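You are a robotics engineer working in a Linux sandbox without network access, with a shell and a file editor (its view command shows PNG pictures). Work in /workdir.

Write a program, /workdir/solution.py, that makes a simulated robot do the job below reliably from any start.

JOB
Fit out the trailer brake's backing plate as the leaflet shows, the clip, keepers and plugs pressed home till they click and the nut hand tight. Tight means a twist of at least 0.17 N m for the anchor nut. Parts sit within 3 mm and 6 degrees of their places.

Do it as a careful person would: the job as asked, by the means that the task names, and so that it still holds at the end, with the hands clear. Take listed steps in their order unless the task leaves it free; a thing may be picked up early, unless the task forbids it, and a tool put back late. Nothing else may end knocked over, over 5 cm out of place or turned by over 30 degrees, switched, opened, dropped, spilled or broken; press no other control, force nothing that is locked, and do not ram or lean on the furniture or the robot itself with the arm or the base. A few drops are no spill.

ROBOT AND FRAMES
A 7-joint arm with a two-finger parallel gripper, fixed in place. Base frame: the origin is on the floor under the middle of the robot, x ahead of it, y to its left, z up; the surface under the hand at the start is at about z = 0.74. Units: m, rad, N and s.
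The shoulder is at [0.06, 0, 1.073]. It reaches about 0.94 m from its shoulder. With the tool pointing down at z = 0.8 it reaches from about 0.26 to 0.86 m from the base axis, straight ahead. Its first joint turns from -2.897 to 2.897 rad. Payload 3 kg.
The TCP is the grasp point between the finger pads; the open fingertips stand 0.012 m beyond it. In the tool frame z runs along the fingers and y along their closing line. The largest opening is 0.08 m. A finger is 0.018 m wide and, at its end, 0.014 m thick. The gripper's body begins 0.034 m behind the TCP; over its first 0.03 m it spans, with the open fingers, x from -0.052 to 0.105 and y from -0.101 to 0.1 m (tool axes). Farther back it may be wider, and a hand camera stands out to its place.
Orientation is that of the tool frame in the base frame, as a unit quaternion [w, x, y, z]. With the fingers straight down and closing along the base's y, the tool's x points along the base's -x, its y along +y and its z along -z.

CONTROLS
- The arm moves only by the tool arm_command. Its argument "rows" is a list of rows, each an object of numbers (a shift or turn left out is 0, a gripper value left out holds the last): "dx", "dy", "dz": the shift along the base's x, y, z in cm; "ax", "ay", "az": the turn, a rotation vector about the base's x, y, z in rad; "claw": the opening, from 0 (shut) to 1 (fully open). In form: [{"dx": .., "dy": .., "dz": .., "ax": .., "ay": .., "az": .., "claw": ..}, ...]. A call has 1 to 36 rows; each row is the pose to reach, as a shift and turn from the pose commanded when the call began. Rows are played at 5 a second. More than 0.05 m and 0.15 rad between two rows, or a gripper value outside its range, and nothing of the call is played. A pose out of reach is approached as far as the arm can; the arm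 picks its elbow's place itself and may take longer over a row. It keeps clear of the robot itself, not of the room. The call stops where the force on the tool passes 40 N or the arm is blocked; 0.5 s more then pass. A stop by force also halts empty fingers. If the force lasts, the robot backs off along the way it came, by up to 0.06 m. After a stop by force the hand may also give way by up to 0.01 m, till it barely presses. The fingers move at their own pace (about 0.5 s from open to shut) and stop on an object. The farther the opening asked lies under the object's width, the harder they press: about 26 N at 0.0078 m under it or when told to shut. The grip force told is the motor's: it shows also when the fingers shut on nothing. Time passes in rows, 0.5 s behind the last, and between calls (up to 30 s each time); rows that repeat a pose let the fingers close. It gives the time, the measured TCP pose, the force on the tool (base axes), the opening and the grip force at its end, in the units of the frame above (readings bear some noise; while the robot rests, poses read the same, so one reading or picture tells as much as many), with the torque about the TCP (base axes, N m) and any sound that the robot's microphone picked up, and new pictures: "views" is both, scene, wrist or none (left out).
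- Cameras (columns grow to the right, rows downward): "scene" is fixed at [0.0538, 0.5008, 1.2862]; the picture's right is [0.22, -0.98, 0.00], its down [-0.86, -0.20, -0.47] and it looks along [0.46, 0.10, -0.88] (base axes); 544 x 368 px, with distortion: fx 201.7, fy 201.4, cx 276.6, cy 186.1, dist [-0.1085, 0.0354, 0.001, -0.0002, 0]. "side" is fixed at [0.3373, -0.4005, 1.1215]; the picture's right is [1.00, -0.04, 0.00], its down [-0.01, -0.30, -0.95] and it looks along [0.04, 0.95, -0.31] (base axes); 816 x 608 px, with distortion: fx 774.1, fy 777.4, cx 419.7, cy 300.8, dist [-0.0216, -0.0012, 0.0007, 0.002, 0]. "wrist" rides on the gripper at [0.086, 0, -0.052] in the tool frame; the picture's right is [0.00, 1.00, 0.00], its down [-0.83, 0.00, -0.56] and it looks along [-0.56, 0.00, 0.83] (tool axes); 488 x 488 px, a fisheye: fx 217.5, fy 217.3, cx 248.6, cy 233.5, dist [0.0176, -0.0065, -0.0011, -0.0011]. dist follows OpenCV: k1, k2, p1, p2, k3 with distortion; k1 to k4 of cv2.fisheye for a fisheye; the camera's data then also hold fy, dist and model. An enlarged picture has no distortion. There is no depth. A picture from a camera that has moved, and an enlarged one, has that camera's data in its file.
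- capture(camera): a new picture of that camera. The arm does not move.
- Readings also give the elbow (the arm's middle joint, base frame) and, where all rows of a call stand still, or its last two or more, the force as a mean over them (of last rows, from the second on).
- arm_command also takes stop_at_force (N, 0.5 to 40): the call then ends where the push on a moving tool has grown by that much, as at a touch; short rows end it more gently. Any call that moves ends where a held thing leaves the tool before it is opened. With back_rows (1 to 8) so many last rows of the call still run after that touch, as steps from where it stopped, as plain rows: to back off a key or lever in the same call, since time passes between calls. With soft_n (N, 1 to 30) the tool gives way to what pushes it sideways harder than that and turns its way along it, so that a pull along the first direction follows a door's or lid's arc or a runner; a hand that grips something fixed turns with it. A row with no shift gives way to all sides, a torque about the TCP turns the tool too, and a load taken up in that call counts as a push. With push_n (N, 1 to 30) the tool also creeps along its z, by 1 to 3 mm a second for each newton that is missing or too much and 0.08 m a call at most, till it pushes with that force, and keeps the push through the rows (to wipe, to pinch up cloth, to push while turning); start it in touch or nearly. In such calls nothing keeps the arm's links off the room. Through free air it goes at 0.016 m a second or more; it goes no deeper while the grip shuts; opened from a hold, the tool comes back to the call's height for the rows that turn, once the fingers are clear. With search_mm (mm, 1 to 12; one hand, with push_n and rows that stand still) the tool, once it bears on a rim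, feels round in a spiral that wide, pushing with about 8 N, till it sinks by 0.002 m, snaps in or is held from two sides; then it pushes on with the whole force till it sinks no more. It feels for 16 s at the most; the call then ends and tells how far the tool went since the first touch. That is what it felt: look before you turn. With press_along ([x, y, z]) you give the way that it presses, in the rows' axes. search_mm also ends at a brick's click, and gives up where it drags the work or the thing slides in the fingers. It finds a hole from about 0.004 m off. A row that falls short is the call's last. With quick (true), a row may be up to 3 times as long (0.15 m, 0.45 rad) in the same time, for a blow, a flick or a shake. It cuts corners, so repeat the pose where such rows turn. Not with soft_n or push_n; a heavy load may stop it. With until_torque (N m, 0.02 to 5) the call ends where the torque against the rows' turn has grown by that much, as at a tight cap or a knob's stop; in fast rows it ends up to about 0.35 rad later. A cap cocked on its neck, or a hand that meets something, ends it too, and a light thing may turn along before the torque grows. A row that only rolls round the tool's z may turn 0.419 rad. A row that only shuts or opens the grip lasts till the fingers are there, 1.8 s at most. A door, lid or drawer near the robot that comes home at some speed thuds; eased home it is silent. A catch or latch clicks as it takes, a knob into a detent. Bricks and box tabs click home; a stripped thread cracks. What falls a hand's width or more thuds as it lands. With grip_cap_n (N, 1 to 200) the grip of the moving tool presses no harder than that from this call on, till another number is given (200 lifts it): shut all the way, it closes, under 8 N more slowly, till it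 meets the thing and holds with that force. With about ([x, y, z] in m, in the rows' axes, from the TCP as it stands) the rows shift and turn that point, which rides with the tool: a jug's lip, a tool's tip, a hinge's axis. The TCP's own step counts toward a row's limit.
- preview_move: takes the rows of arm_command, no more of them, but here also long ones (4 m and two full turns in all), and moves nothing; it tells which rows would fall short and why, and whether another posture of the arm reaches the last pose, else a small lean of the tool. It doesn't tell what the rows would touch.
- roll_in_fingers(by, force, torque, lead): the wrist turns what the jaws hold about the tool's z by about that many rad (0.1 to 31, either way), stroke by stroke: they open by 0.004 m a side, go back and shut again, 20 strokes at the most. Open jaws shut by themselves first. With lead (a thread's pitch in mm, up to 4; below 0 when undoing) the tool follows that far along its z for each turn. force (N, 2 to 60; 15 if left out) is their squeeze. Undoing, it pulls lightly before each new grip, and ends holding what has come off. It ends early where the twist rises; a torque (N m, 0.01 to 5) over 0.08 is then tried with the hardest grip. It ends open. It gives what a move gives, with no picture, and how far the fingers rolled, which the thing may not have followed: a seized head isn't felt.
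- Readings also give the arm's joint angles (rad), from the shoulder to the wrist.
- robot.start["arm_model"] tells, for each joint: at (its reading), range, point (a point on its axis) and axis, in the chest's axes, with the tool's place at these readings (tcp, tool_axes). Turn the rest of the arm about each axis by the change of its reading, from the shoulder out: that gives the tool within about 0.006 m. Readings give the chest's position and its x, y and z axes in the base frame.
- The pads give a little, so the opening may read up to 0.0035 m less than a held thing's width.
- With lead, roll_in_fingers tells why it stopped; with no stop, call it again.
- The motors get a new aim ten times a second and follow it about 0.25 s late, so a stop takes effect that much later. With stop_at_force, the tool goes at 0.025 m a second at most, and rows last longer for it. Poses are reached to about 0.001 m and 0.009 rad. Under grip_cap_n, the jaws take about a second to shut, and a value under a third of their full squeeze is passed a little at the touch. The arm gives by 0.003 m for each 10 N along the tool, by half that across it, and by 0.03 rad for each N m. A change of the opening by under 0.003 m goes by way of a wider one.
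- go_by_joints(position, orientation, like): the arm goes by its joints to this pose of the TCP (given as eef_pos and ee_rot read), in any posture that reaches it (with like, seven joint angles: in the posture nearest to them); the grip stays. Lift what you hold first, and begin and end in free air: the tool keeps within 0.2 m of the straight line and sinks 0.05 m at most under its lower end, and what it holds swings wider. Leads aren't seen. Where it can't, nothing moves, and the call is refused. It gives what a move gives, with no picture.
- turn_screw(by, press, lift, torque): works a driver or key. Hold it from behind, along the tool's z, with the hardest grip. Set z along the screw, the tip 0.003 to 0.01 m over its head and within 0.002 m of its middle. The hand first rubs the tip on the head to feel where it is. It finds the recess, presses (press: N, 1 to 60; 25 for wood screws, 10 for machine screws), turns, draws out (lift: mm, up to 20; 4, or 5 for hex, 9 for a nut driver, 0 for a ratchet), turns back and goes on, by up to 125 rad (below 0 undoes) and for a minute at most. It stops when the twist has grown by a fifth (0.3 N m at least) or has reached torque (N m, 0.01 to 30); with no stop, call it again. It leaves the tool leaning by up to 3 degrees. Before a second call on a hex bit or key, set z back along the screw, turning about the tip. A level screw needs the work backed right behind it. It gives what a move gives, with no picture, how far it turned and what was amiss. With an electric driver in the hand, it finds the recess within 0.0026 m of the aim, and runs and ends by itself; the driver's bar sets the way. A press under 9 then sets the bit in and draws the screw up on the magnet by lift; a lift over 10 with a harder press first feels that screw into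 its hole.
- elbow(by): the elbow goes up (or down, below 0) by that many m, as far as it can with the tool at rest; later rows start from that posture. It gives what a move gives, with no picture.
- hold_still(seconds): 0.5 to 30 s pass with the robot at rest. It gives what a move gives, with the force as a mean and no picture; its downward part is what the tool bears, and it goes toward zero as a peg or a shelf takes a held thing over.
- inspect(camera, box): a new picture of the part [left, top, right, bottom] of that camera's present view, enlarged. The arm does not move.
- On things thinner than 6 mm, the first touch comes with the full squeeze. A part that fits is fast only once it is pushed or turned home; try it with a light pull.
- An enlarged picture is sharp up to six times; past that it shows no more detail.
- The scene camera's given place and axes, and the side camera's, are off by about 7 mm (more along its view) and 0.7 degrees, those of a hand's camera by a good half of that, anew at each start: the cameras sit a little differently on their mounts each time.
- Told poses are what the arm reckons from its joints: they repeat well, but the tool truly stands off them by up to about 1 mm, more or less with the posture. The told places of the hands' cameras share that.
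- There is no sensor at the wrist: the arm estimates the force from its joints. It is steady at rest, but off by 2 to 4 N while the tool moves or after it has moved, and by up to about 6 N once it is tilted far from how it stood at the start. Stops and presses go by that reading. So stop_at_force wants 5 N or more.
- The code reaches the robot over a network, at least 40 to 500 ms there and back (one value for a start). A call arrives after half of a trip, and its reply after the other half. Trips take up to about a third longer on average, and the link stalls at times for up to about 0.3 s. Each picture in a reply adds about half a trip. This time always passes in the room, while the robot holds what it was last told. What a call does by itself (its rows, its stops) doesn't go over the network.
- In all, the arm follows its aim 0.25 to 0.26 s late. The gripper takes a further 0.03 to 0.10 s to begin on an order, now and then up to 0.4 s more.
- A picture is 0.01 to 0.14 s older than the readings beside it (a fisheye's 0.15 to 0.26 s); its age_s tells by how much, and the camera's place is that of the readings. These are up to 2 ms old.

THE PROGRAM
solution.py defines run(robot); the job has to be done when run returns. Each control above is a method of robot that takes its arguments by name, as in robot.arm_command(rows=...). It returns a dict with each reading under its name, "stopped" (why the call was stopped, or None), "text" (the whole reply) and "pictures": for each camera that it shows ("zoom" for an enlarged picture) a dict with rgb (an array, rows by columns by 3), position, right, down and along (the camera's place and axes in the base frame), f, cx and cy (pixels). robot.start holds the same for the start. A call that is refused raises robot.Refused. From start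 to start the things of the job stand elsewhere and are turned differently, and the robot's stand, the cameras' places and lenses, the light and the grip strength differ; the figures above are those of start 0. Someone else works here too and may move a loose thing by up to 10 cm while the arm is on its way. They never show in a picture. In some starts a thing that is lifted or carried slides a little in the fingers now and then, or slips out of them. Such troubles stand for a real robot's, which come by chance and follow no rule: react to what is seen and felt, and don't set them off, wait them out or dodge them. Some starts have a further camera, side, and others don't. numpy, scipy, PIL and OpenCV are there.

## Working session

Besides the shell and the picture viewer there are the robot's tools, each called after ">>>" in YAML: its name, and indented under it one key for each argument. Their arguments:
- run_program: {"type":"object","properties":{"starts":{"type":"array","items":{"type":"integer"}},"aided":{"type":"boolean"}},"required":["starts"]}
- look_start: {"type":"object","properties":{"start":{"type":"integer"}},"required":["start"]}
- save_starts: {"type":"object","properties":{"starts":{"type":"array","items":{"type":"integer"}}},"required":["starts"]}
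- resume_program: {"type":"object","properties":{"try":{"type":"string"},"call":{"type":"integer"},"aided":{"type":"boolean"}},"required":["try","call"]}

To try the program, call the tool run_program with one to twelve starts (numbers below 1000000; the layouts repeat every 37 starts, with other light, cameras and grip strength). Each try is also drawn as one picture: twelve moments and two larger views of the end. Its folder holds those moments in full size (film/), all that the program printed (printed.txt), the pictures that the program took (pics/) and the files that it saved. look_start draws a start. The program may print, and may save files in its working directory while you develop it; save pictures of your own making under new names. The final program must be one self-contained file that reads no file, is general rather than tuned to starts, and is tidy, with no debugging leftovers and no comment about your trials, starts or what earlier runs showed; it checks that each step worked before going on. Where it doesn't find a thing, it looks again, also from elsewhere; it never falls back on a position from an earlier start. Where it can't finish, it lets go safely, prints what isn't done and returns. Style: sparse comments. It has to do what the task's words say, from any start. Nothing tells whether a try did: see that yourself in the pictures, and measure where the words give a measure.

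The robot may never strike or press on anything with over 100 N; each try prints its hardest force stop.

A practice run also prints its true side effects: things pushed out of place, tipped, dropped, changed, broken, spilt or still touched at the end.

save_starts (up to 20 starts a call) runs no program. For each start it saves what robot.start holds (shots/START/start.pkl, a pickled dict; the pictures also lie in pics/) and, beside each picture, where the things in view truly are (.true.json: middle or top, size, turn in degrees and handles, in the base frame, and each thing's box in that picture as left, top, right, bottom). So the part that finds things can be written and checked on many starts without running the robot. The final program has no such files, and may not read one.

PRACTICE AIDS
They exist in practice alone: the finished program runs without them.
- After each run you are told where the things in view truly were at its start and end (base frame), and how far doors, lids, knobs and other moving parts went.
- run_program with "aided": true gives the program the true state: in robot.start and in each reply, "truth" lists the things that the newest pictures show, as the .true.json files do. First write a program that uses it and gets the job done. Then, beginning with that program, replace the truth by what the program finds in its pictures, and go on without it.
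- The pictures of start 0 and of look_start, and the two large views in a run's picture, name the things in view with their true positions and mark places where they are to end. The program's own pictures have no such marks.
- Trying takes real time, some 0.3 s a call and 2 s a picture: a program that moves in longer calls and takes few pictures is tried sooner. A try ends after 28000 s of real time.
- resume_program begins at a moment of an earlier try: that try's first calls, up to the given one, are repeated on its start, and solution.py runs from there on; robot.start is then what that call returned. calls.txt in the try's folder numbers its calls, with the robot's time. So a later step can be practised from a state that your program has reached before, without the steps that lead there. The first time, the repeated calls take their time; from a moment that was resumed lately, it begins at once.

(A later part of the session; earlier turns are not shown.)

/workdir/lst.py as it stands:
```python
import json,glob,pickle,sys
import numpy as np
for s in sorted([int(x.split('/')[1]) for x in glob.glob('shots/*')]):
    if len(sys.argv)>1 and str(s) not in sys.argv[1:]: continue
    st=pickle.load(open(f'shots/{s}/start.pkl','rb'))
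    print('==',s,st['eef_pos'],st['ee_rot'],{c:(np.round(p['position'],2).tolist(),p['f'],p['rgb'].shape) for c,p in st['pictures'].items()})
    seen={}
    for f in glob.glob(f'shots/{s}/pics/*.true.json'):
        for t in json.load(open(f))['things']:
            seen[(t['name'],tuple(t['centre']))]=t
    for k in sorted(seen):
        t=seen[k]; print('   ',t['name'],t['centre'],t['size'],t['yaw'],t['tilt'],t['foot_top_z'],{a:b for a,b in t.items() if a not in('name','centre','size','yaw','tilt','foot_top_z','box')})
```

```bash
cd /workdir; python3 lst.py | grep -v -e 'spring seat' | awk '/==/{print;next}{print}' | sed -e 's/\[0.0[0-9]*, 0.[0-9]*, 0.0[0-9]*\]//' -e 's/{}//' | grep -v -e "^$" > all.txt; grep -e == -e lever all.txt | cut -c1-210; python3 - <<'E'
import json,glob,collections
d=collections.defaultdict(list)
for s in range(25):
    seen={}
    for f in glob.glob(f'/workdir/shots/{s}/pics/*.true.json'):
        for t in json.load(open(f))['things']:
            seen[(t['name'],tuple(t['centre']))]=t
    for t in seen.values(): d[t['name']].append(t)
import numpy as np
for k,v in d.items():
    print(k,len(v),sorted(t['tilt'] for t in v), 'rmax',np.round(sorted(np.hypot(*t['centre'][:2]) for t in v)[-4:],3),'rmin',np.round(min(np.hypot(*t['centre'][:2]) for t in v),3))
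E
```

```text
== 0 [0.363, 0.3217, 1.072] [0.0, 0.0, 1.0, 0.0] {'scene': ([0.05, 0.5, 1.29], 201.7, (368, 544, 3)), 'wrist': ([0.28, 0.32, 1.12], 217.5, (488, 488, 3)), 'side': ([0.34, -0.4, 1.12], 774.1, (608, 816, 3))}
    curved magnet lever [0.223, 0.65, 0.782]  -45.0 0 [0.757, 0.808] 
== 1 [0.3743, 0.2865, 1.0812] [0.0, 0.0, 1.0, 0.0] {'scene': ([0.4, 0.64, 1.29], 218.5, (368, 544, 3)), 'wrist': ([0.29, 0.29, 1.13], 217.5, (488, 488, 3)), 'side': ([0.5, 0.03, 1.9], 669.3, (608, 816, 3))}
    curved magnet lever [0.506, 0.509, 0.782]  -45.0 0 [0.757, 0.808] 
== 2 [0.216, 0.4874, 1.08] [0.0, 0.0, 1.0, -0.002] {'scene': ([0.22, -0.64, 1.29], 206.7, (368, 544, 3)), 'wrist': ([0.13, 0.49, 1.13], 217.5, (488, 488, 3)), 'side': ([0.34, 0.24, 1.85], 747.0, (608, 816, 3))}
    curved magnet lever [0.471, 0.473, 0.782]  -45.0 0 [0.757, 0.808] 
== 3 [0.3961, 0.2296, 1.0874] [0.0, 0.0, 1.0, 0.0] {'scene': ([0.4, 0.65, 1.45], 251.5, (368, 544, 3)), 'wrist': ([0.31, 0.23, 1.14], 217.5, (488, 488, 3)), 'side': ([-0.59, 0.79, 1.59], 810.3, (608, 816, 3))}
    curved magnet lever [0.4, 0.473, 0.782]  -45.0 0 [0.757, 0.808] 
== 4 [0.3879, 0.1342, 1.0802] [0.0, 0.0, 1.0, 0.0] {'scene': ([0.4, -0.49, 1.29], 252.0, (368, 544, 3)), 'wrist': ([0.3, 0.13, 1.13], 217.5, (488, 488, 3)), 'side': ([0.17, -0.12, 2.15], 810.3, (608, 816, 3))}
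    curved magnet lever [0.435, 0.367, 0.782]  -45.0 0 [0.757, 0.808] 
== 5 [0.335, 0.4123, 1.0172] [0.0, -0.001, 1.0, 0.0] {'scene': ([0.22, -0.49, 1.45], 235.3, (368, 544, 3)), 'wrist': ([0.25, 0.41, 1.07], 217.5, (488, 488, 3)), 'side': ([0.33, 0.05, 1.82], 684.6, (608, 816, 3)
    curved magnet lever [0.506, 0.297, 0.782]  -45.0 0 [0.757, 0.808] 
== 6 [0.3666, 0.1849, 1.0971] [0.0, 0.0, 1.0, 0.0] {'scene': ([0.22, 0.65, 1.45], 212.4, (368, 544, 3)), 'wrist': ([0.28, 0.18, 1.15], 217.5, (488, 488, 3)), 'side': ([0.14, 0.37, 1.78], 734.1, (608, 816, 3))}
    curved magnet lever [0.294, 0.65, 0.782]  -45.0 0 [0.757, 0.808] 
== 7 [0.2156, 0.3232, 1.0441] [0.0, 0.0, 1.0, 0.0] {'scene': ([0.4, 0.64, 1.44], 201.7, (368, 544, 3)), 'wrist': ([0.13, 0.32, 1.1], 217.5, (488, 488, 3)), 'side': ([0.23, 0.18, 1.75], 672.0, (608, 816, 3))}
    curved magnet lever [0.364, 0.65, 0.782]  -45.0 0 [0.757, 0.808] 
== 8 [0.4058, 0.1578, 1.0948] [0.0, 0.0, 1.0, 0.0] {'scene': ([0.06, 0.5, 1.29], 204.7, (368, 544, 3)), 'wrist': ([0.32, 0.16, 1.15], 217.5, (488, 488, 3)), 'side': ([-0.38, 0.35, 1.45], 707.9, (608, 816, 3))}
    curved magnet lever [0.435, 0.509, 0.782]  -45.0 0 [0.757, 0.808] 
== 9 [0.0526, 0.4956, 1.0985] [0.001, 0.0, 1.0, 0.001] {'scene': ([0.22, 0.65, 1.45], 275.0, (368, 544, 3)), 'wrist': ([-0.03, 0.5, 1.15], 217.5, (488, 488, 3)), 'side': ([0.22, 0.05, 1.83], 715.4, (608, 816, 3
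    curved magnet lever [0.294, 0.509, 0.782]  -45.0 0 [0.757, 0.808] 
== 10 [0.5209, 0.0562, 1.0706] [0.0, 0.0, 1.0, 0.0] {'scene': ([0.06, 0.5, 1.29], 224.5, (368, 544, 3)), 'wrist': ([0.43, 0.06, 1.12], 217.5, (488, 488, 3)), 'side': ([-0.21, 0.61, 1.49], 769.7, (608, 816, 3))}
    curved magnet lever [0.471, 0.473, 0.782]  -45.0 0 [0.757, 0.808] 
== 11 [0.1891, 0.5004, 1.051] [0.0, 0.0, 1.0, 0.001] {'scene': ([0.4, -0.49, 1.45], 271.0, (368, 544, 3)), 'wrist': ([0.1, 0.5, 1.1], 217.5, (488, 488, 3)), 'side': ([0.28, 0.19, 1.84], 662.2, (608, 816, 3))}
    curved magnet lever [0.471, 0.473, 0.782]  -45.0 0 [0.757, 0.808] 
== 12 [0.4726, 0.0467, 1.0077] [0.0, 0.0, 1.0, 0.0] {'scene': ([0.22, 0.65, 1.45], 242.6, (368, 544, 3)), 'wrist': ([0.39, 0.05, 1.06], 217.5, (488, 488, 3)), 'side': ([-0.32, 0.37, 1.56], 785.0, (608, 816, 3))
    curved magnet lever [0.471, 0.544, 0.782]  -45.0 0 [0.757, 0.808] 
== 13 [0.4374, 0.2853, 0.9967] [0.0, 0.001, 1.0, 0.0] {'scene': ([0.4, 0.65, 1.45], 310.5, (368, 544, 3)), 'wrist': ([0.35, 0.28, 1.05], 217.5, (488, 488, 3)), 'side': ([0.75, -0.35, 1.67], 687.7, (608, 816, 3)
    curved magnet lever [0.506, 0.509, 0.782]  -45.0 0 [0.757, 0.808] 
== 14 [0.2325, 0.4313, 1.0644] [0.0, -0.001, 1.0, 0.0] {'scene': ([0.4, 0.65, 1.45], 251.5, (368, 544, 3)), 'wrist': ([0.15, 0.43, 1.12], 217.5, (488, 488, 3)), 'side': ([0.37, -0.03, 1.83], 740.5, (608, 816, 3
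    curved magnet lever [0.4, 0.473, 0.782]  -45.0 0 [0.757, 0.808] 
== 15 [0.4227, 0.2373, 1.0035] [-0.001, 0.0, 1.0, 0.0] {'scene': ([0.06, 0.65, 1.29], 201.7, (368, 544, 3)), 'wrist': ([0.34, 0.24, 1.06], 217.5, (488, 488, 3)), 'side': ([0.41, 0.24, 1.85], 729.6, (608, 816, 3
    curved magnet lever [0.364, 0.65, 0.782]  -45.0 0 [0.757, 0.808] 
== 16 [0.1287, 0.4192, 1.0954] [0.001, -0.001, 1.0, 0.001] {'scene': ([0.4, 0.65, 1.45], 234.6, (368, 544, 3)), 'wrist': ([0.04, 0.42, 1.15], 217.5, (488, 488, 3)), 'side': ([0.24, 0.24, 1.83], 704.3, (608, 816
    curved magnet lever [0.294, 0.579, 0.782]  -45.0 0 [0.757, 0.808] 
== 17 [0.3338, 0.4166, 1.0151] [-0.001, 0.0, 1.0, -0.001] {'scene': ([0.22, -0.5, 1.29], 264.1, (368, 544, 3)), 'wrist': ([0.25, 0.42, 1.07], 217.5, (488, 488, 3)), 'side': ([0.25, 0.12, 1.91], 735.9, (608, 816
    curved magnet lever [0.471, 0.544, 0.782]  -45.0 0 [0.757, 0.808] 
== 18 [0.36, 0.4288, 1.015] [0.0, -0.001, 1.0, 0.0] {'scene': ([0.22, -0.49, 1.45], 280.1, (368, 544, 3)), 'wrist': ([0.27, 0.43, 1.07], 217.5, (488, 488, 3)), 'side': ([0.26, 0.08, 1.81], 761.1, (608, 816, 3))
    curved magnet lever [0.506, 0.367, 0.782]  -45.0 0 [0.757, 0.808] 
== 19 [0.4799, 0.0756, 1.0979] [0.0, 0.0, 1.0, 0.0] {'scene': ([0.05, 0.5, 1.29], 242.0, (368, 544, 3)), 'wrist': ([0.39, 0.08, 1.15], 217.5, (488, 488, 3)), 'side': ([0.61, -0.69, 1.41], 727.2, (608, 816, 3))}
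    curved magnet lever [0.449, 0.383, 0.774]  -31.0 0 [0.749, 0.8] 
== 20 [0.3963, 0.1307, 1.014] [0.0, 0.0, 1.0, 0.0] {'scene': ([0.4, 0.65, 1.29], 208.2, (368, 544, 3)), 'wrist': ([0.31, 0.13, 1.07], 217.5, (488, 488, 3)), 'side': ([-0.45, 0.28, 1.27], 810.3, (608, 816, 3))}
    curved magnet lever [0.364, 0.579, 0.782]  -45.0 0 [0.757, 0.808] 
== 21 [0.4241, 0.3296, 1.0962] [0.0, 0.0, 1.0, 0.0] {'scene': ([0.22, -0.49, 1.45], 228.9, (368, 544, 3)), 'wrist': ([0.34, 0.33, 1.15], 217.5, (488, 488, 3)), 'side': ([-0.49, 0.52, 1.52], 743.8, (608, 816, 3)
    curved magnet lever [0.294, 0.65, 0.782]  -45.0 0 [0.757, 0.808] 
== 22 [0.4275, 0.0694, 0.9917] [-0.001, 0.0, 1.0, -0.001] {'scene': ([0.05, 0.5, 1.29], 201.7, (368, 544, 3)), 'wrist': ([0.34, 0.07, 1.04], 217.5, (488, 488, 3)), 'side': ([0.06, 0.37, 1.78], 717.8, (608, 816,
    curved magnet lever [0.364, 0.579, 0.782]  -45.0 0 [0.757, 0.808] 
== 23 [0.2334, 0.4336, 1.0567] [0.0, 0.0, 1.0, 0.0] {'scene': ([0.22, -0.64, 1.45], 247.9, (368, 544, 3)), 'wrist': ([0.15, 0.43, 1.11], 217.5, (488, 488, 3)), 'side': ([0.54, 0.01, 1.83], 704.5, (608, 816, 3))
    curved magnet lever [0.471, 0.544, 0.782]  -45.0 0 [0.757, 0.808] 
== 24 [0.2525, 0.4214, 1.0848] [0.0, 0.0, 1.0, 0.0] {'scene': ([0.4, 0.65, 1.45], 270.0, (368, 544, 3)), 'wrist': ([0.17, 0.42, 1.14], 217.5, (488, 488, 3)), 'side': ([0.56, -0.65, 1.49], 663.6, (608, 816, 3))}
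    curved magnet lever [0.471, 0.332, 0.782]  -45.0 0 [0.757, 0.808] 
curved magnet lever 25 [0, 0, 0, 0, 0, 0, 0, 0, 0, 0, 0, 0, 0, 0, 0, 0, 0, 0, 0, 0, 0, 0, 0, 0, 0] rmax [0.72  0.72  0.745 0.745] rmin 0.569
short green spring 25 [0, 0, 0, 0, 0, 0, 0, 0, 0, 0, 0, 0, 0, 0, 0, 0, 0, 0, 0, 0, 28, 30, 30, 36, 90] rmax [0.717 0.721 0.728 0.831] rmin 0.329
round brake magnet 25 [0, 0, 0, 0, 0, 0, 0, 0, 0, 0, 0, 0, 0, 0, 14, 14, 14, 14, 14, 14, 15, 15, 16, 16, 17] rmax [0.649 0.664 0.736 0.795] rmin 0.378
brown lined brake shoe 25 [0, 0, 0, 0, 0, 0, 0, 0, 0, 0, 0, 0, 0, 0, 0, 0, 0, 0, 0, 4, 4, 5, 6, 6, 6] rmax [0.781 0.788 0.79  0.812] rmin 0.472
grey lined brake shoe 25 [0, 0, 0, 0, 0, 0, 0, 0, 0, 0, 0, 0, 0, 0, 0, 0, 0, 0, 0, 0, 4, 5, 5, 5, 5] rmax [0.911 0.914 0.915 0.966] rmin 0.621
star wheel adjuster 25 [0, 0, 0, 0, 0, 0, 0, 0, 0, 0, 0, 0, 0, 0, 6, 6, 6, 6, 11, 11, 11, 13, 22, 25, 162] rmax [0.768 0.774 0.917 0.942] rmin 0.483
spring seat 50 [0, 0, 0, 0, 0, 0, 0, 0, 0, 0, 0, 0, 0, 0, 0, 0, 0, 0, 0, 0, 0, 0, 0, 0, 0, 0, 0, 0, 0, 0, 0, 0, 0, 0, 0, 0, 0, 0, 0, 0, 0, 0, 0, 0, 0, 0, 0, 0, 0, 0] rmax [0.856 0.856 0.876 0.876] rmin 0.662
red hold down spring 50 [0, 0, 0, 0, 0, 0, 0, 0, 0, 0, 0, 0, 0, 0, 0, 0, 0, 0, 0, 0, 0, 0, 0, 0, 0, 0, 0, 0, 0, 0, 0, 0, 0, 0, 0, 0, 0, 0, 0, 0, 0, 0, 0, 0, 0, 0, 0, 90, 90, 90] rmax [0.888 0.894 0.903 0.926] rmin 0.381
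wide anchor washer 25 [0, 0, 0, 0, 0, 0, 0, 0, 0, 0, 0, 0, 0, 0, 0, 0, 0, 0, 0, 0, 0, 0, 0, 0, 0] rmax [0.636 0.641 0.65  0.65 ] rmin 0.445
white magnet clip 25 [0, 0, 0, 0, 0, 0, 0, 0, 0, 0, 0, 0, 0, 0, 0, 0, 0, 0, 0, 0, 0, 0, 36, 37, 180] rmax [0.657 0.767 0.771 0.815] rmin 0.315
gold spring keeper 50 [0, 0, 0, 0, 0, 0, 0, 0, 0, 0, 0, 0, 0, 0, 0, 0, 0, 0, 0, 0, 0, 0, 0, 0, 0, 0, 0, 0, 0, 0, 0, 0, 0, 0, 0, 0, 0, 0, 0, 0, 0, 0, 0, 0, 26, 27, 28, 40, 180, 180] rmax [0.853 0.853 0.86  0.947] rmin 0.358
rubber blanking plug 50 [0, 0, 0, 0, 0, 0, 0, 0, 0, 0, 0, 0, 0, 0, 0, 0, 0, 0, 0, 0, 0, 0, 0, 0, 0, 0, 0, 0, 0, 0, 0, 0, 0, 0, 0, 0, 12, 90, 90, 90, 90, 90, 90, 90, 90, 90, 90, 90, 180, 180] rmax [0.843 0.845 0.892 0.907] rmin 0.379
```

```bash
cd /workdir; cat > solution.py <<'E'
def run(robot):
    robot.inspect(camera="side", box=[395,105,665,350])
    robot.inspect(camera="side", box=[440,130,560,220])
    robot.inspect(camera="side", box=[520,140,650,230])
    robot.inspect(camera="side", box=[420,185,540,265])
    robot.inspect(camera="side", box=[500,195,630,280])
    robot.inspect(camera="side", box=[400,230,530,315])
    robot.inspect(camera="side", box=[470,245,600,340])
    robot.inspect(camera="side", box=[260,280,500,410])
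    robot.inspect(camera="side", box=[370,340,670,560])
E
```

```text
(no output)
```

>>> run_program:
  starts: [0]
  aided: true

```text
start 0: the program ran to its end; ended at 3 s after 9 calls; force stops 0; side effects: none; picture: runs/004_start0/film.png
truly, at the start (base frame, m): curved magnet lever middle [0.223, 0.65, 0.782], turned -45.0 degrees; short green spring middle [-0.006, 0.66, 0.755], turned 115.0 degrees; round brake magnet middle [0.012, 0.583, 0.759], turned 9.0 degrees; brown lined brake shoe middle [0.113, 0.782, 0.769], turned 50.0 degrees; grey lined brake shoe middle [0.548, 0.292, 0.769], turned -45.0 degrees; star wheel adjuster middle [0.508, 0.125, 0.763], turned 130.0 degrees; spring seat middle [0.518, 0.443, 0.76], turned -45.0 degrees; red hold down spring middle [0.301, 0.233, 0.751], turned 19.0 degrees; spring seat middle [0.552, 0.41, 0.76], turned -45.0 degrees; red hold down spring middle [0.438, 0.337, 0.76], turned 140.0 degrees; wide anchor washer middle [0.354, 0.276, 0.759], turned -45.0 degrees; white magnet clip middle [0.071, 0.443, 0.747], turned 149.0 degrees; gold spring keeper middle [0.626, 0.226, 0.754], turned 73.0 degrees; rubber blanking plug middle [0.589, 0.451, 0.751], turned -47.0 degrees; gold spring keeper middle [0.675, 0.492, 0.746], turned 53.0 degrees; rubber blanking plug middle [0.601, 0.167, 0.751], turned 43.0 degrees
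truly, at the end (base frame, m): curved magnet lever middle [0.223, 0.65, 0.782], turned -45.0 degrees; short green spring middle [-0.006, 0.66, 0.755], turned 115.0 degrees; round brake magnet middle [0.012, 0.583, 0.759], turned 9.0 degrees; brown lined brake shoe middle [0.113, 0.782, 0.769], turned 50.0 degrees; grey lined brake shoe middle [0.548, 0.292, 0.769], turned -45.0 degrees; star wheel adjuster middle [0.508, 0.125, 0.763], turned 130.0 degrees; spring seat middle [0.518, 0.443, 0.76], turned -45.0 degrees; red hold down spring middle [0.301, 0.233, 0.751], turned 19.0 degrees; spring seat middle [0.552, 0.41, 0.76], turned -45.0 degrees; red hold down spring middle [0.438, 0.337, 0.76], turned 140.0 degrees; wide anchor washer middle [0.354, 0.276, 0.759], turned -45.0 degrees; white magnet clip middle [0.071, 0.443, 0.747], turned 149.0 degrees; gold spring keeper middle [0.626, 0.226, 0.754], turned 73.0 degrees; rubber blanking plug middle [0.589, 0.451, 0.751], turned -47.0 degrees; gold spring keeper middle [0.675, 0.492, 0.746], turned 53.0 degrees; rubber blanking plug middle [0.601, 0.167, 0.751], turned 43.0 degrees
```

```bash
cd /workdir; ls runs/004_start0 runs/004_start0/pics; cat runs/004_start0/calls.txt; cat runs/004_start0/pics/001*.json; python3 -c "
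from PIL import Image;import glob
for f in sorted(glob.glob('runs/004_start0/pics/*.png')): print(f,Image.open(f).size)"
```

```text
runs/004_start0:
calls.txt
film
film.png
pics
printed.txt
solution.py

runs/004_start0/pics:
000_scene.json
000_scene.png
000_side.json
000_side.png
000_wrist.json
000_wrist.png
001_zoom.json
001_zoom.png
002_zoom.json
002_zoom.png
003_zoom.json
003_zoom.png
004_zoom.json
004_zoom.png
005_zoom.json
005_zoom.png
006_zoom.json
006_zoom.png
007_zoom.json
007_zoom.png
008_zoom.json
008_zoom.png
009_zoom.json
009_zoom.png
1 0.1 s inspect
2 0.4 s inspect
3 0.7 s inspect
4 1.0 s inspect
5 1.3 s inspect
6 1.6 s inspect
7 1.9 s inspect
8 2.2 s inspect
9 2.5 s inspect
{"position": [0.3373, -0.4005, 1.1215], "right": [0.9992, -0.039, 0.0], "down": [-0.0119, -0.305, -0.9523], "along": [0.0372, 0.9516, -0.3052], "f": 1916.6, "cx": 134.5, "cy": 484.2, "age_s": 0.041}runs/004_start0/pics/000_scene.png (544, 368)
runs/004_start0/pics/000_side.png (816, 608)
runs/004_start0/pics/000_wrist.png (488, 488)
runs/004_start0/pics/001_zoom.png (816, 606)
runs/004_start0/pics/002_zoom.png (816, 606)
runs/004_start0/pics/003_zoom.png (816, 606)
runs/004_start0/pics/004_zoom.png (816, 606)
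runs/004_start0/pics/005_zoom.png (816, 606)
runs/004_start0/pics/006_zoom.png (816, 606)
runs/004_start0/pics/007_zoom.png (816, 606)
runs/004_start0/pics/008_zoom.png (816, 606)
runs/004_start0/pics/009_zoom.png (816, 606)
```

View /workdir/runs/004_start0/pics/001_zoom.png

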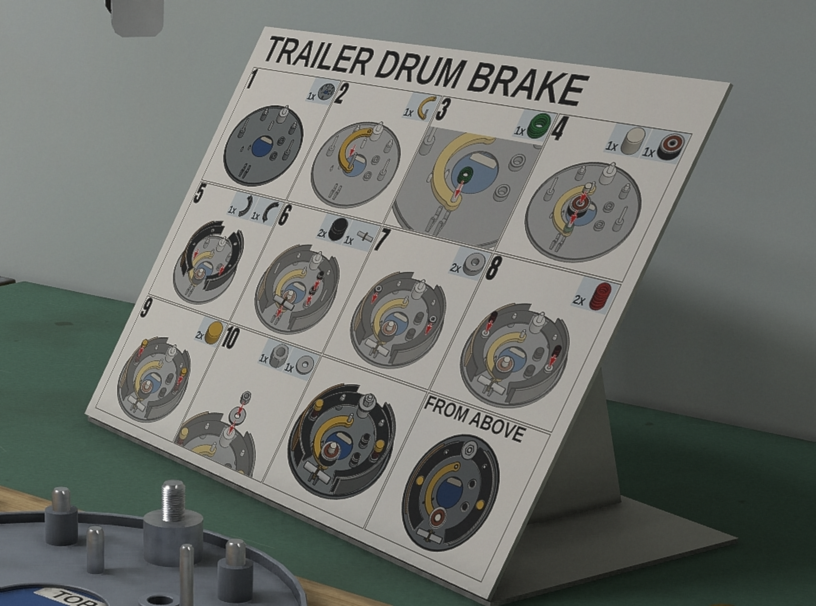

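View /workdir/runs/004_start0/pics/002_zoom.png

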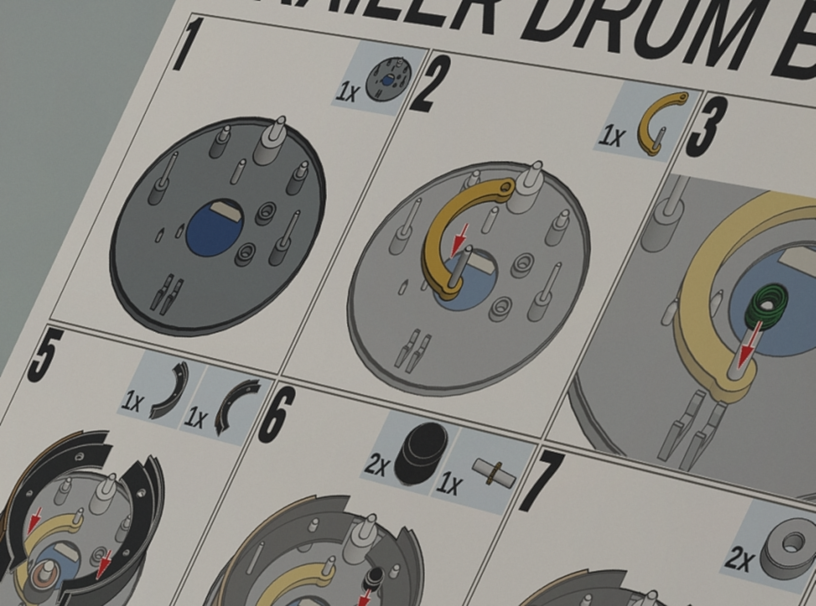

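View /workdir/runs/004_start0/pics/003_zoom.png

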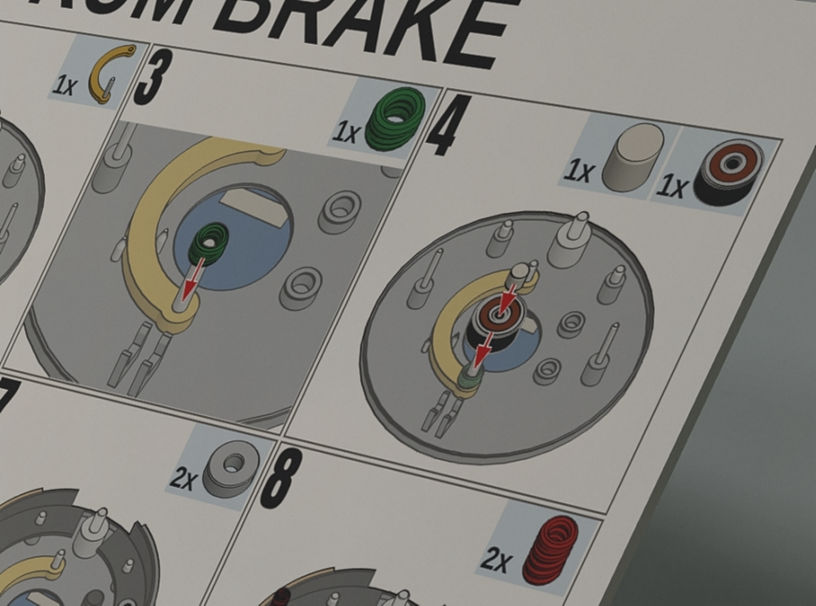

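View /workdir/runs/004_start0/pics/008_zoom.png

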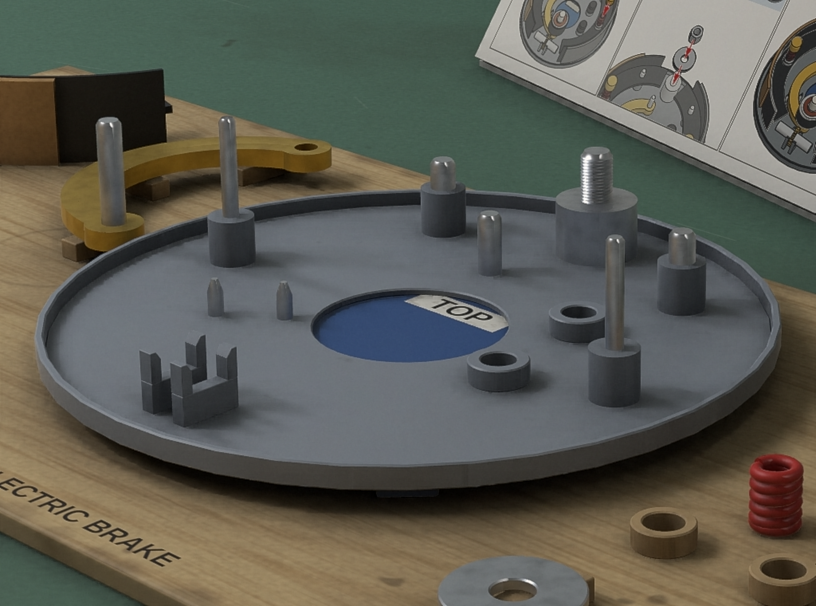

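View /workdir/runs/004_start0/pics/009_zoom.png

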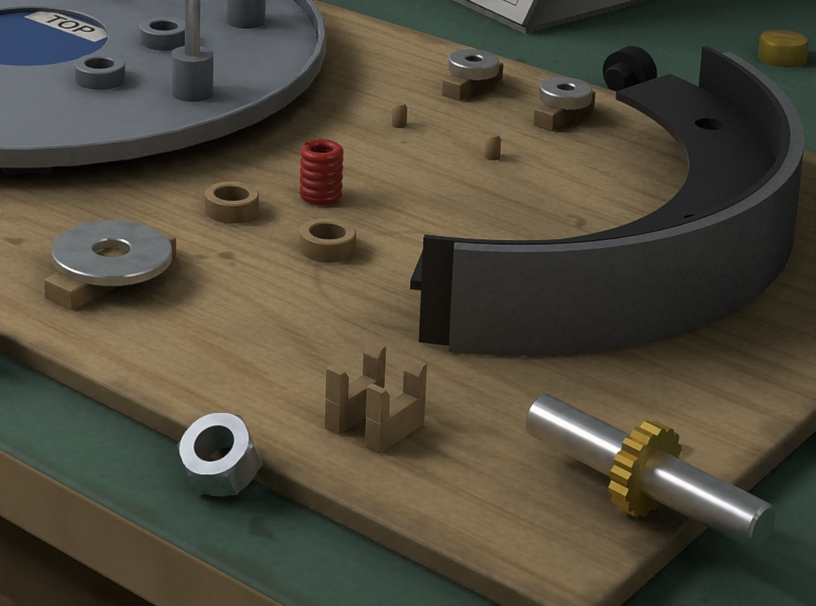

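View /workdir/runs/004_start0/pics/004_zoom.png

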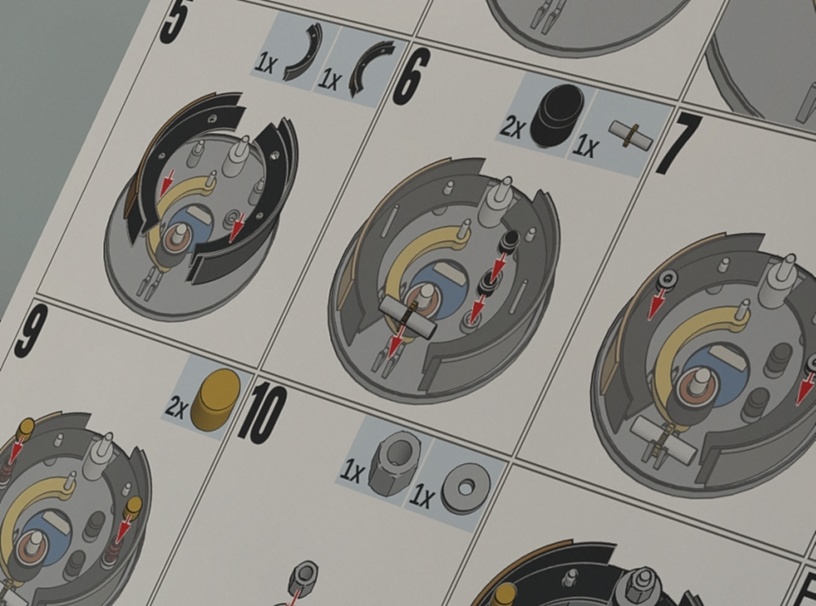

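View /workdir/runs/004_start0/pics/005_zoom.png

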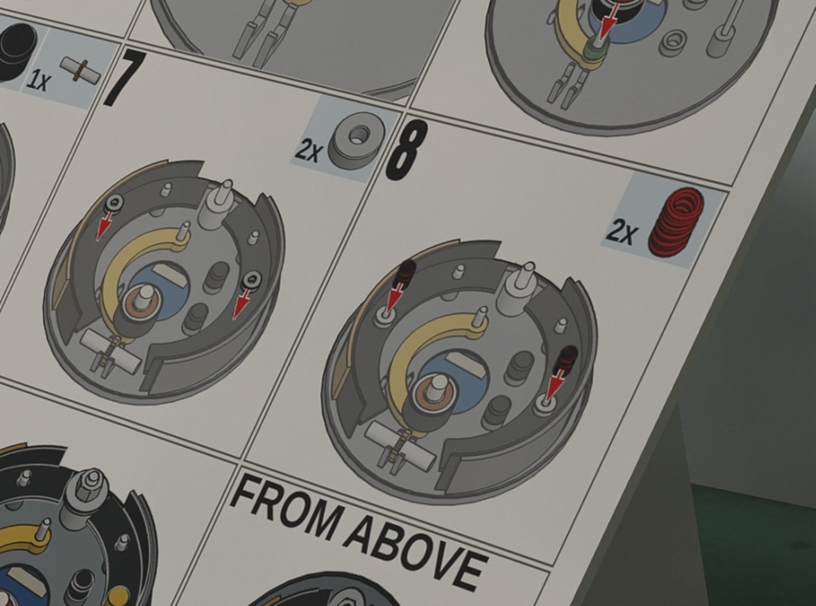

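View /workdir/runs/004_start0/pics/007_zoom.png

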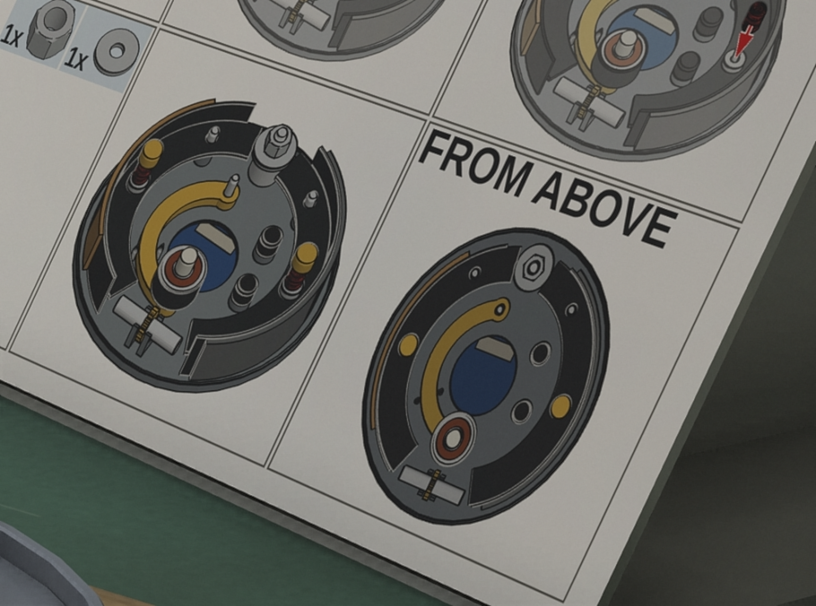

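View /workdir/runs/004_start0/film.png

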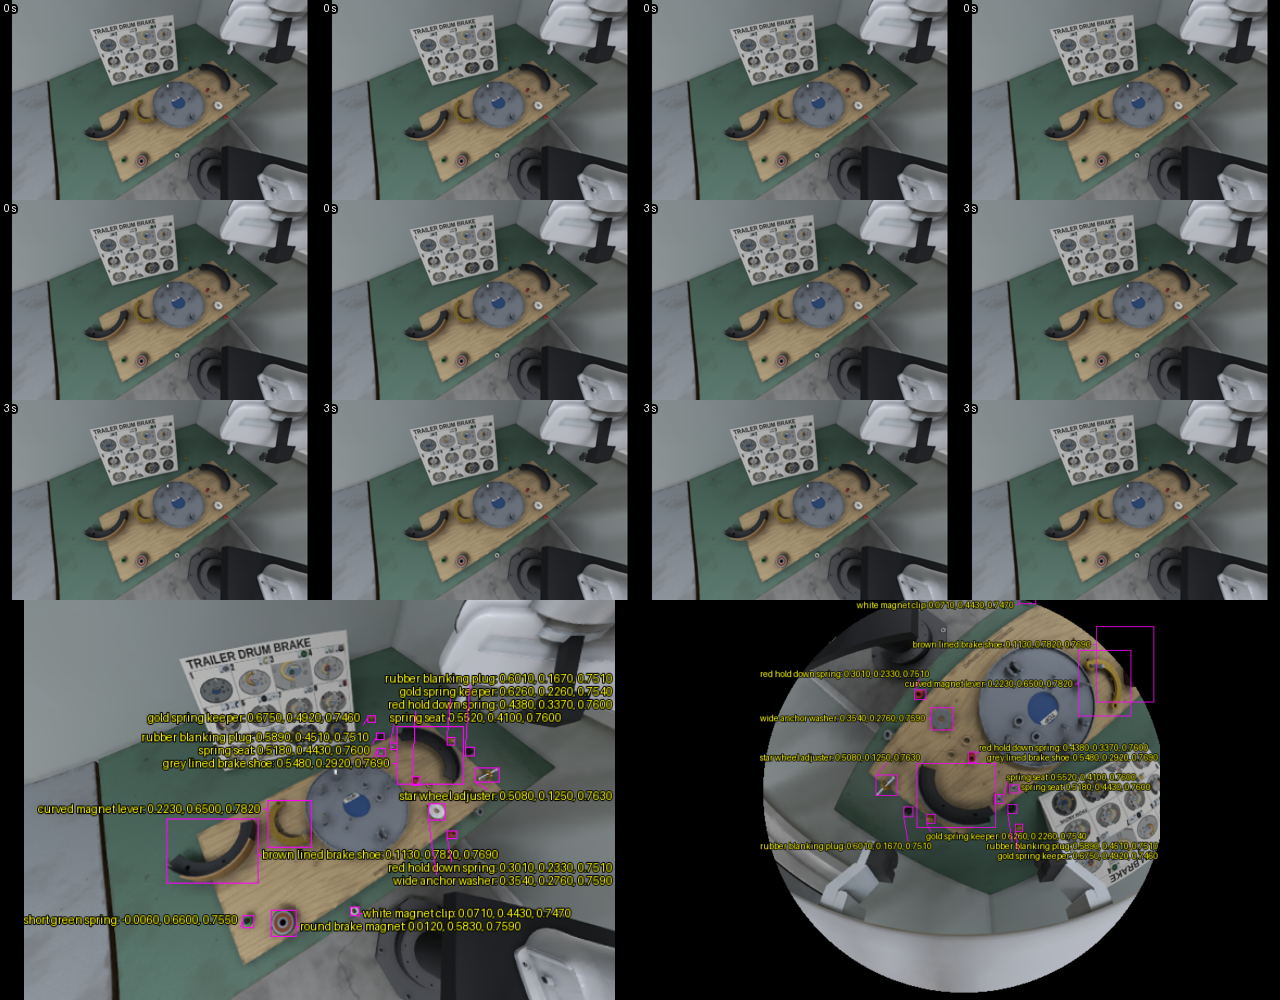

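```bash
cd /workdir; mkdir -p tmp; python3 - <<'E'
from PIL import Image
for name,ss in (('a',[2,3,4,5]),('b',[6,7,9,13])):
    W=Image.new('RGB',(1632,1216))
    for i,s in enumerate(ss):
        W.paste(Image.open(f'shots/{s}/pics/000_side.png'),((i%2)*816,(i//2)*608))
    W.save(f'tmp/m_{name}.png')
E
```

```text
(no output)
```

View /workdir/tmp/m_a.png

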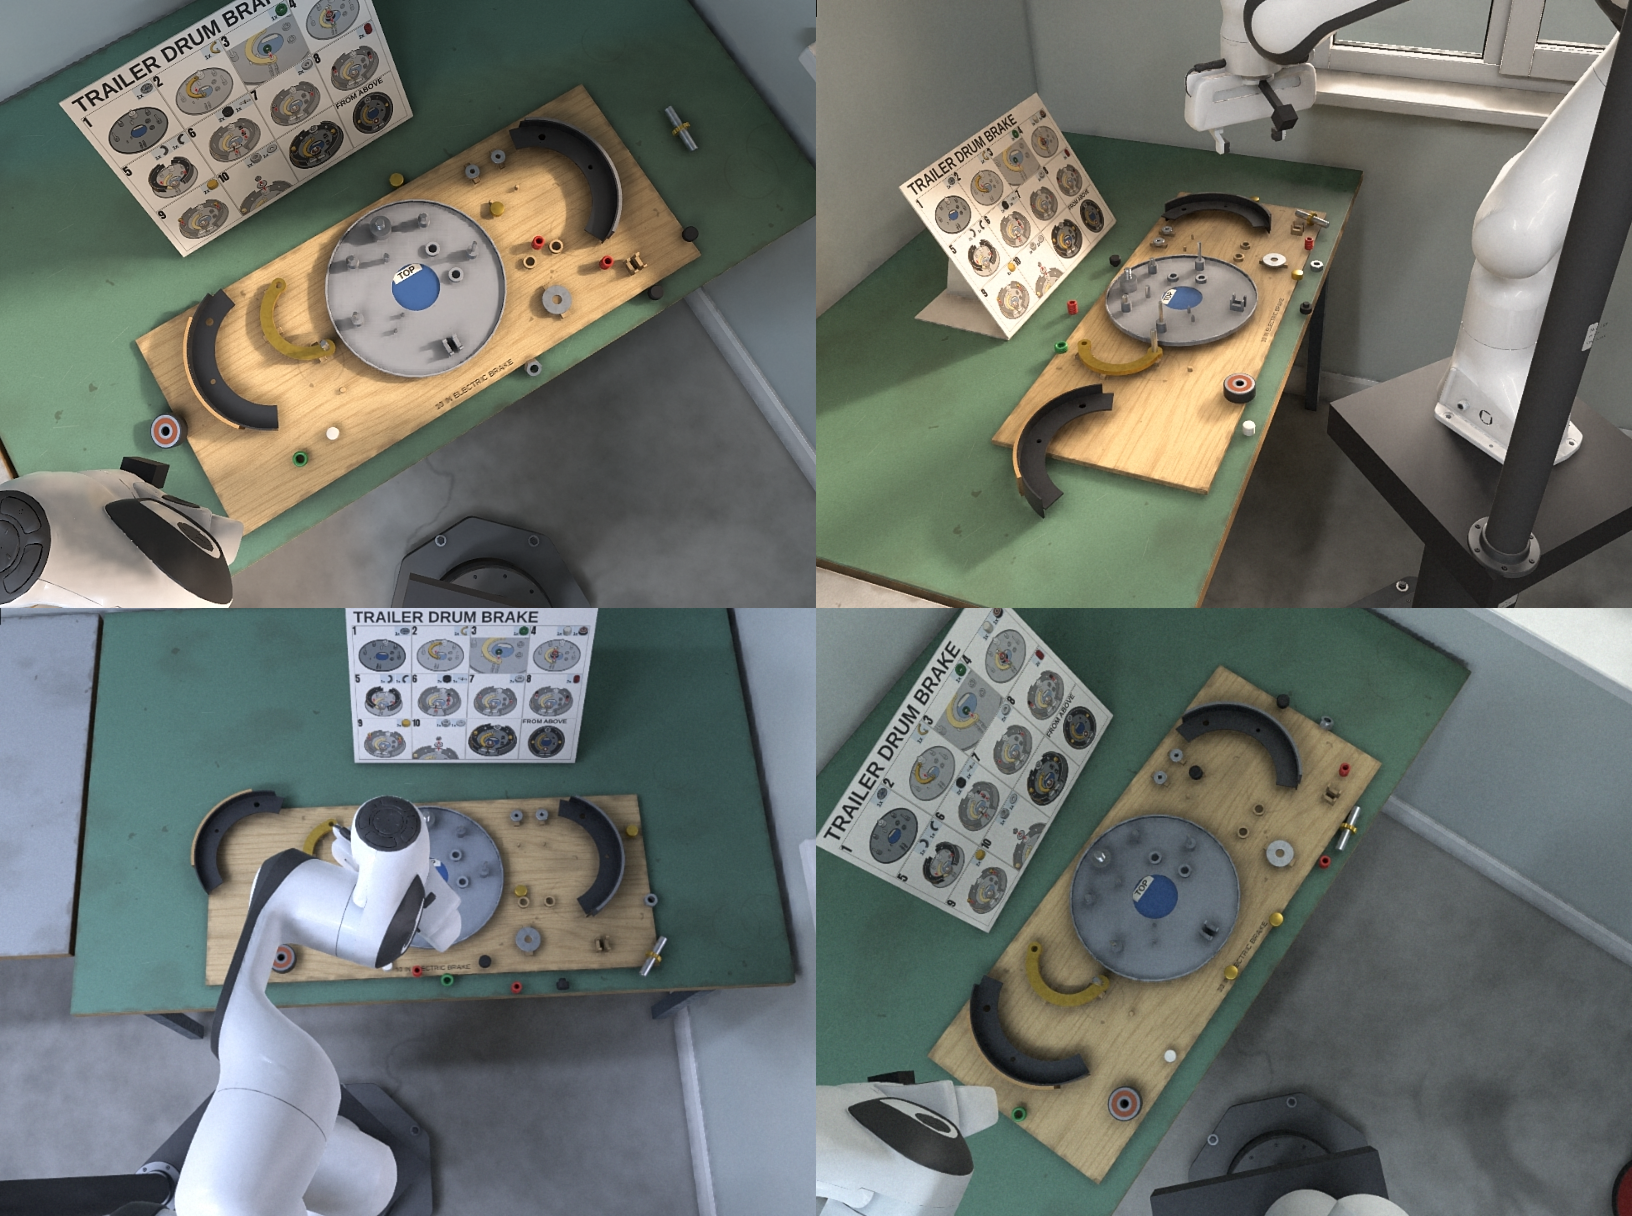

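View /workdir/tmp/m_b.png

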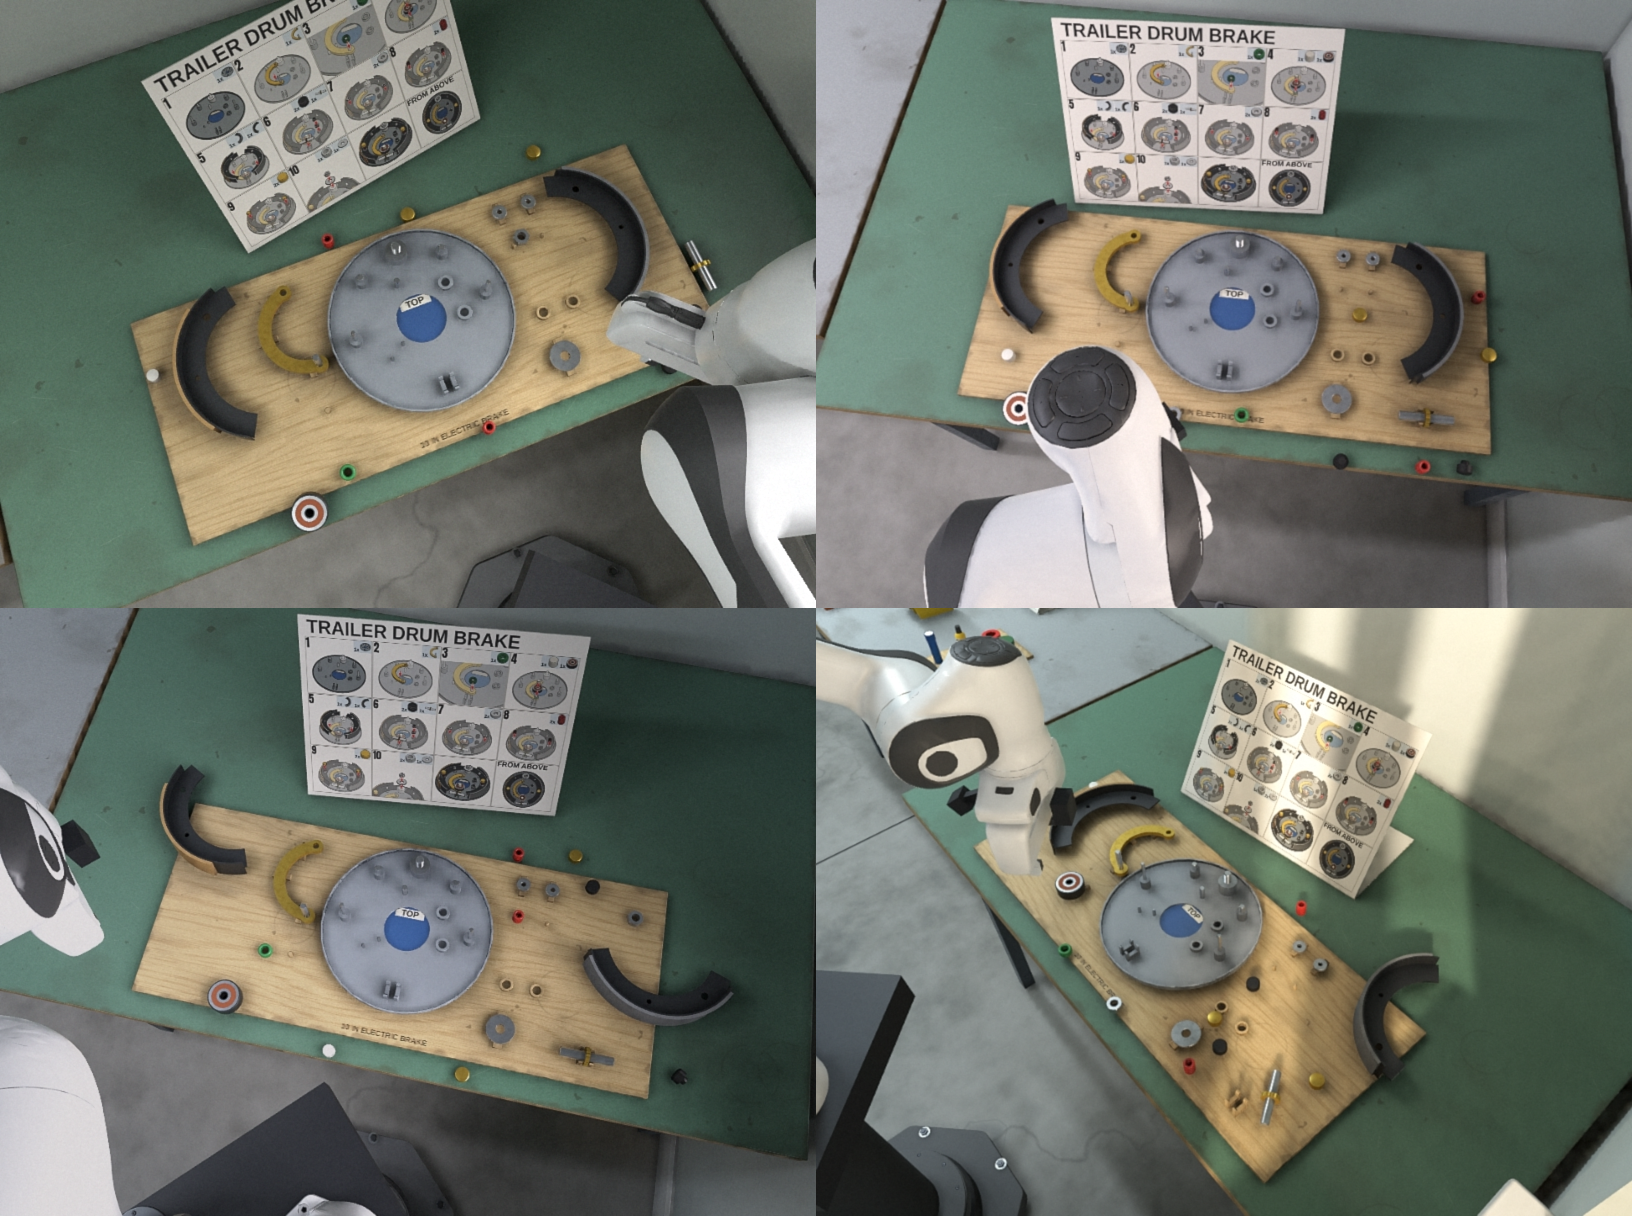

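```bash
cd /workdir; cat > base.py <<'E'
import numpy as np, time, pickle, os
from scipy.spatial.transform import Rotation as Rot
def q2R(q): return Rot.from_quat([q[1],q[2],q[3],q[0]]).as_matrix()
def rv(v): return Rot.from_rotvec(v).as_matrix()
DOWN=np.diag([-1.,1,-1])
def down(yaw,tilt=0): return rv([0,0,yaw])@DOWN@rv([0,tilt,0])
class Arm:
    def __init__(s,robot):
        s.r=robot; s.take(robot.start); s.cp=s.p.copy(); s.cR=s.R.copy(); s.n=0; s.log=[]
    def take(s,o):
        s.o=o; s.p=np.array(o['eef_pos']); s.R=q2R(o['ee_rot']); return o
    def move(s,p,R=None,claw=None,step=0.04,hold=1,**kw):
        R=s.cR if R is None else R
        d=np.array(p)-s.cp; w=Rot.from_matrix(R@s.cR.T).as_rotvec()
        n=max(1,int(np.ceil(max(np.linalg.norm(d)/step,np.linalg.norm(w)/0.13))))
        rows=[]
        for t in list(np.arange(1,n+1)/n)+[1]*hold:
            r=dict(zip(('dx','dy','dz','ax','ay','az'),map(float,np.r_[d*t*100,w*t])))
            if claw is not None: r['claw']=claw
            rows.append(r)
        o=s.take(s.r.arm_command(rows=rows,**kw))
        if o['stopped']: s.cp=s.p.copy(); s.cR=s.R.copy()
        else: s.cp=np.array(p,float); s.cR=R
        return o
    def err(s): return np.round((s.p-s.cp)*1000,2),np.round(Rot.from_matrix(s.R@s.cR.T).as_rotvec()*1000,1)
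    def shot(s,tag,box=None,cam='wrist'):
        o=s.r.inspect(camera=cam,box=[float(b) for b in box]) if box is not None else s.r.capture(camera=cam)
        pic=dict(list(o['pictures'].values())[0]); pic['tag']=tag; pic['tp']=s.p; pic['tR']=s.R; pic['truth']=o.get('truth'); pic['box']=box
        s.log.append(pic); return pic
    def dump(s): pickle.dump(s.log,open('log.pkl','wb'))
E
cat > solution.py <<'E'
import sys; sys.path.insert(0,'/workdir')
from base import *
def run(robot):
    print(os.getcwd(), [m for m in dir(robot) if not m.startswith('_')])
    a=Arm(robot)
    c=np.array([0.345,0.505,0.77])
    t=time.time()
    for yaw in (0.785,0.785+1.3,0.785-1.3):
        R=down(yaw)
        o=a.move(c+[0,0,0.16]-R@[-0.03,0,0],R)
        print(o['text'],a.err(),time.time()-t)
        print({k:v for k,v in o.items() if k!='text'})
        p=a.shot('full'); print(time.time()-t)
        p=a.shot('z',[150,150,350,350]); print({k:v for k,v in p.items() if k not in('rgb','truth')},p['rgb'].shape,time.time()-t)
    p=a.shot('z',[200,280,290,370]); print({k:v for k,v in p.items() if k not in('rgb','truth')},p['rgb'].shape,time.time()-t)
    p=a.shot('z',[20,150,200,250]); print({k:v for k,v in p.items() if k not in('rgb','truth')},p['rgb'].shape,time.time()-t)
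    p=a.shot('z',[44,44,444,444]); print({k:v for k,v in p.items() if k not in('rgb','truth')},p['rgb'].shape,time.time()-t)
    print(robot.capture(camera='wrist'))
    a.dump()
E
```

```text
(no output)
```

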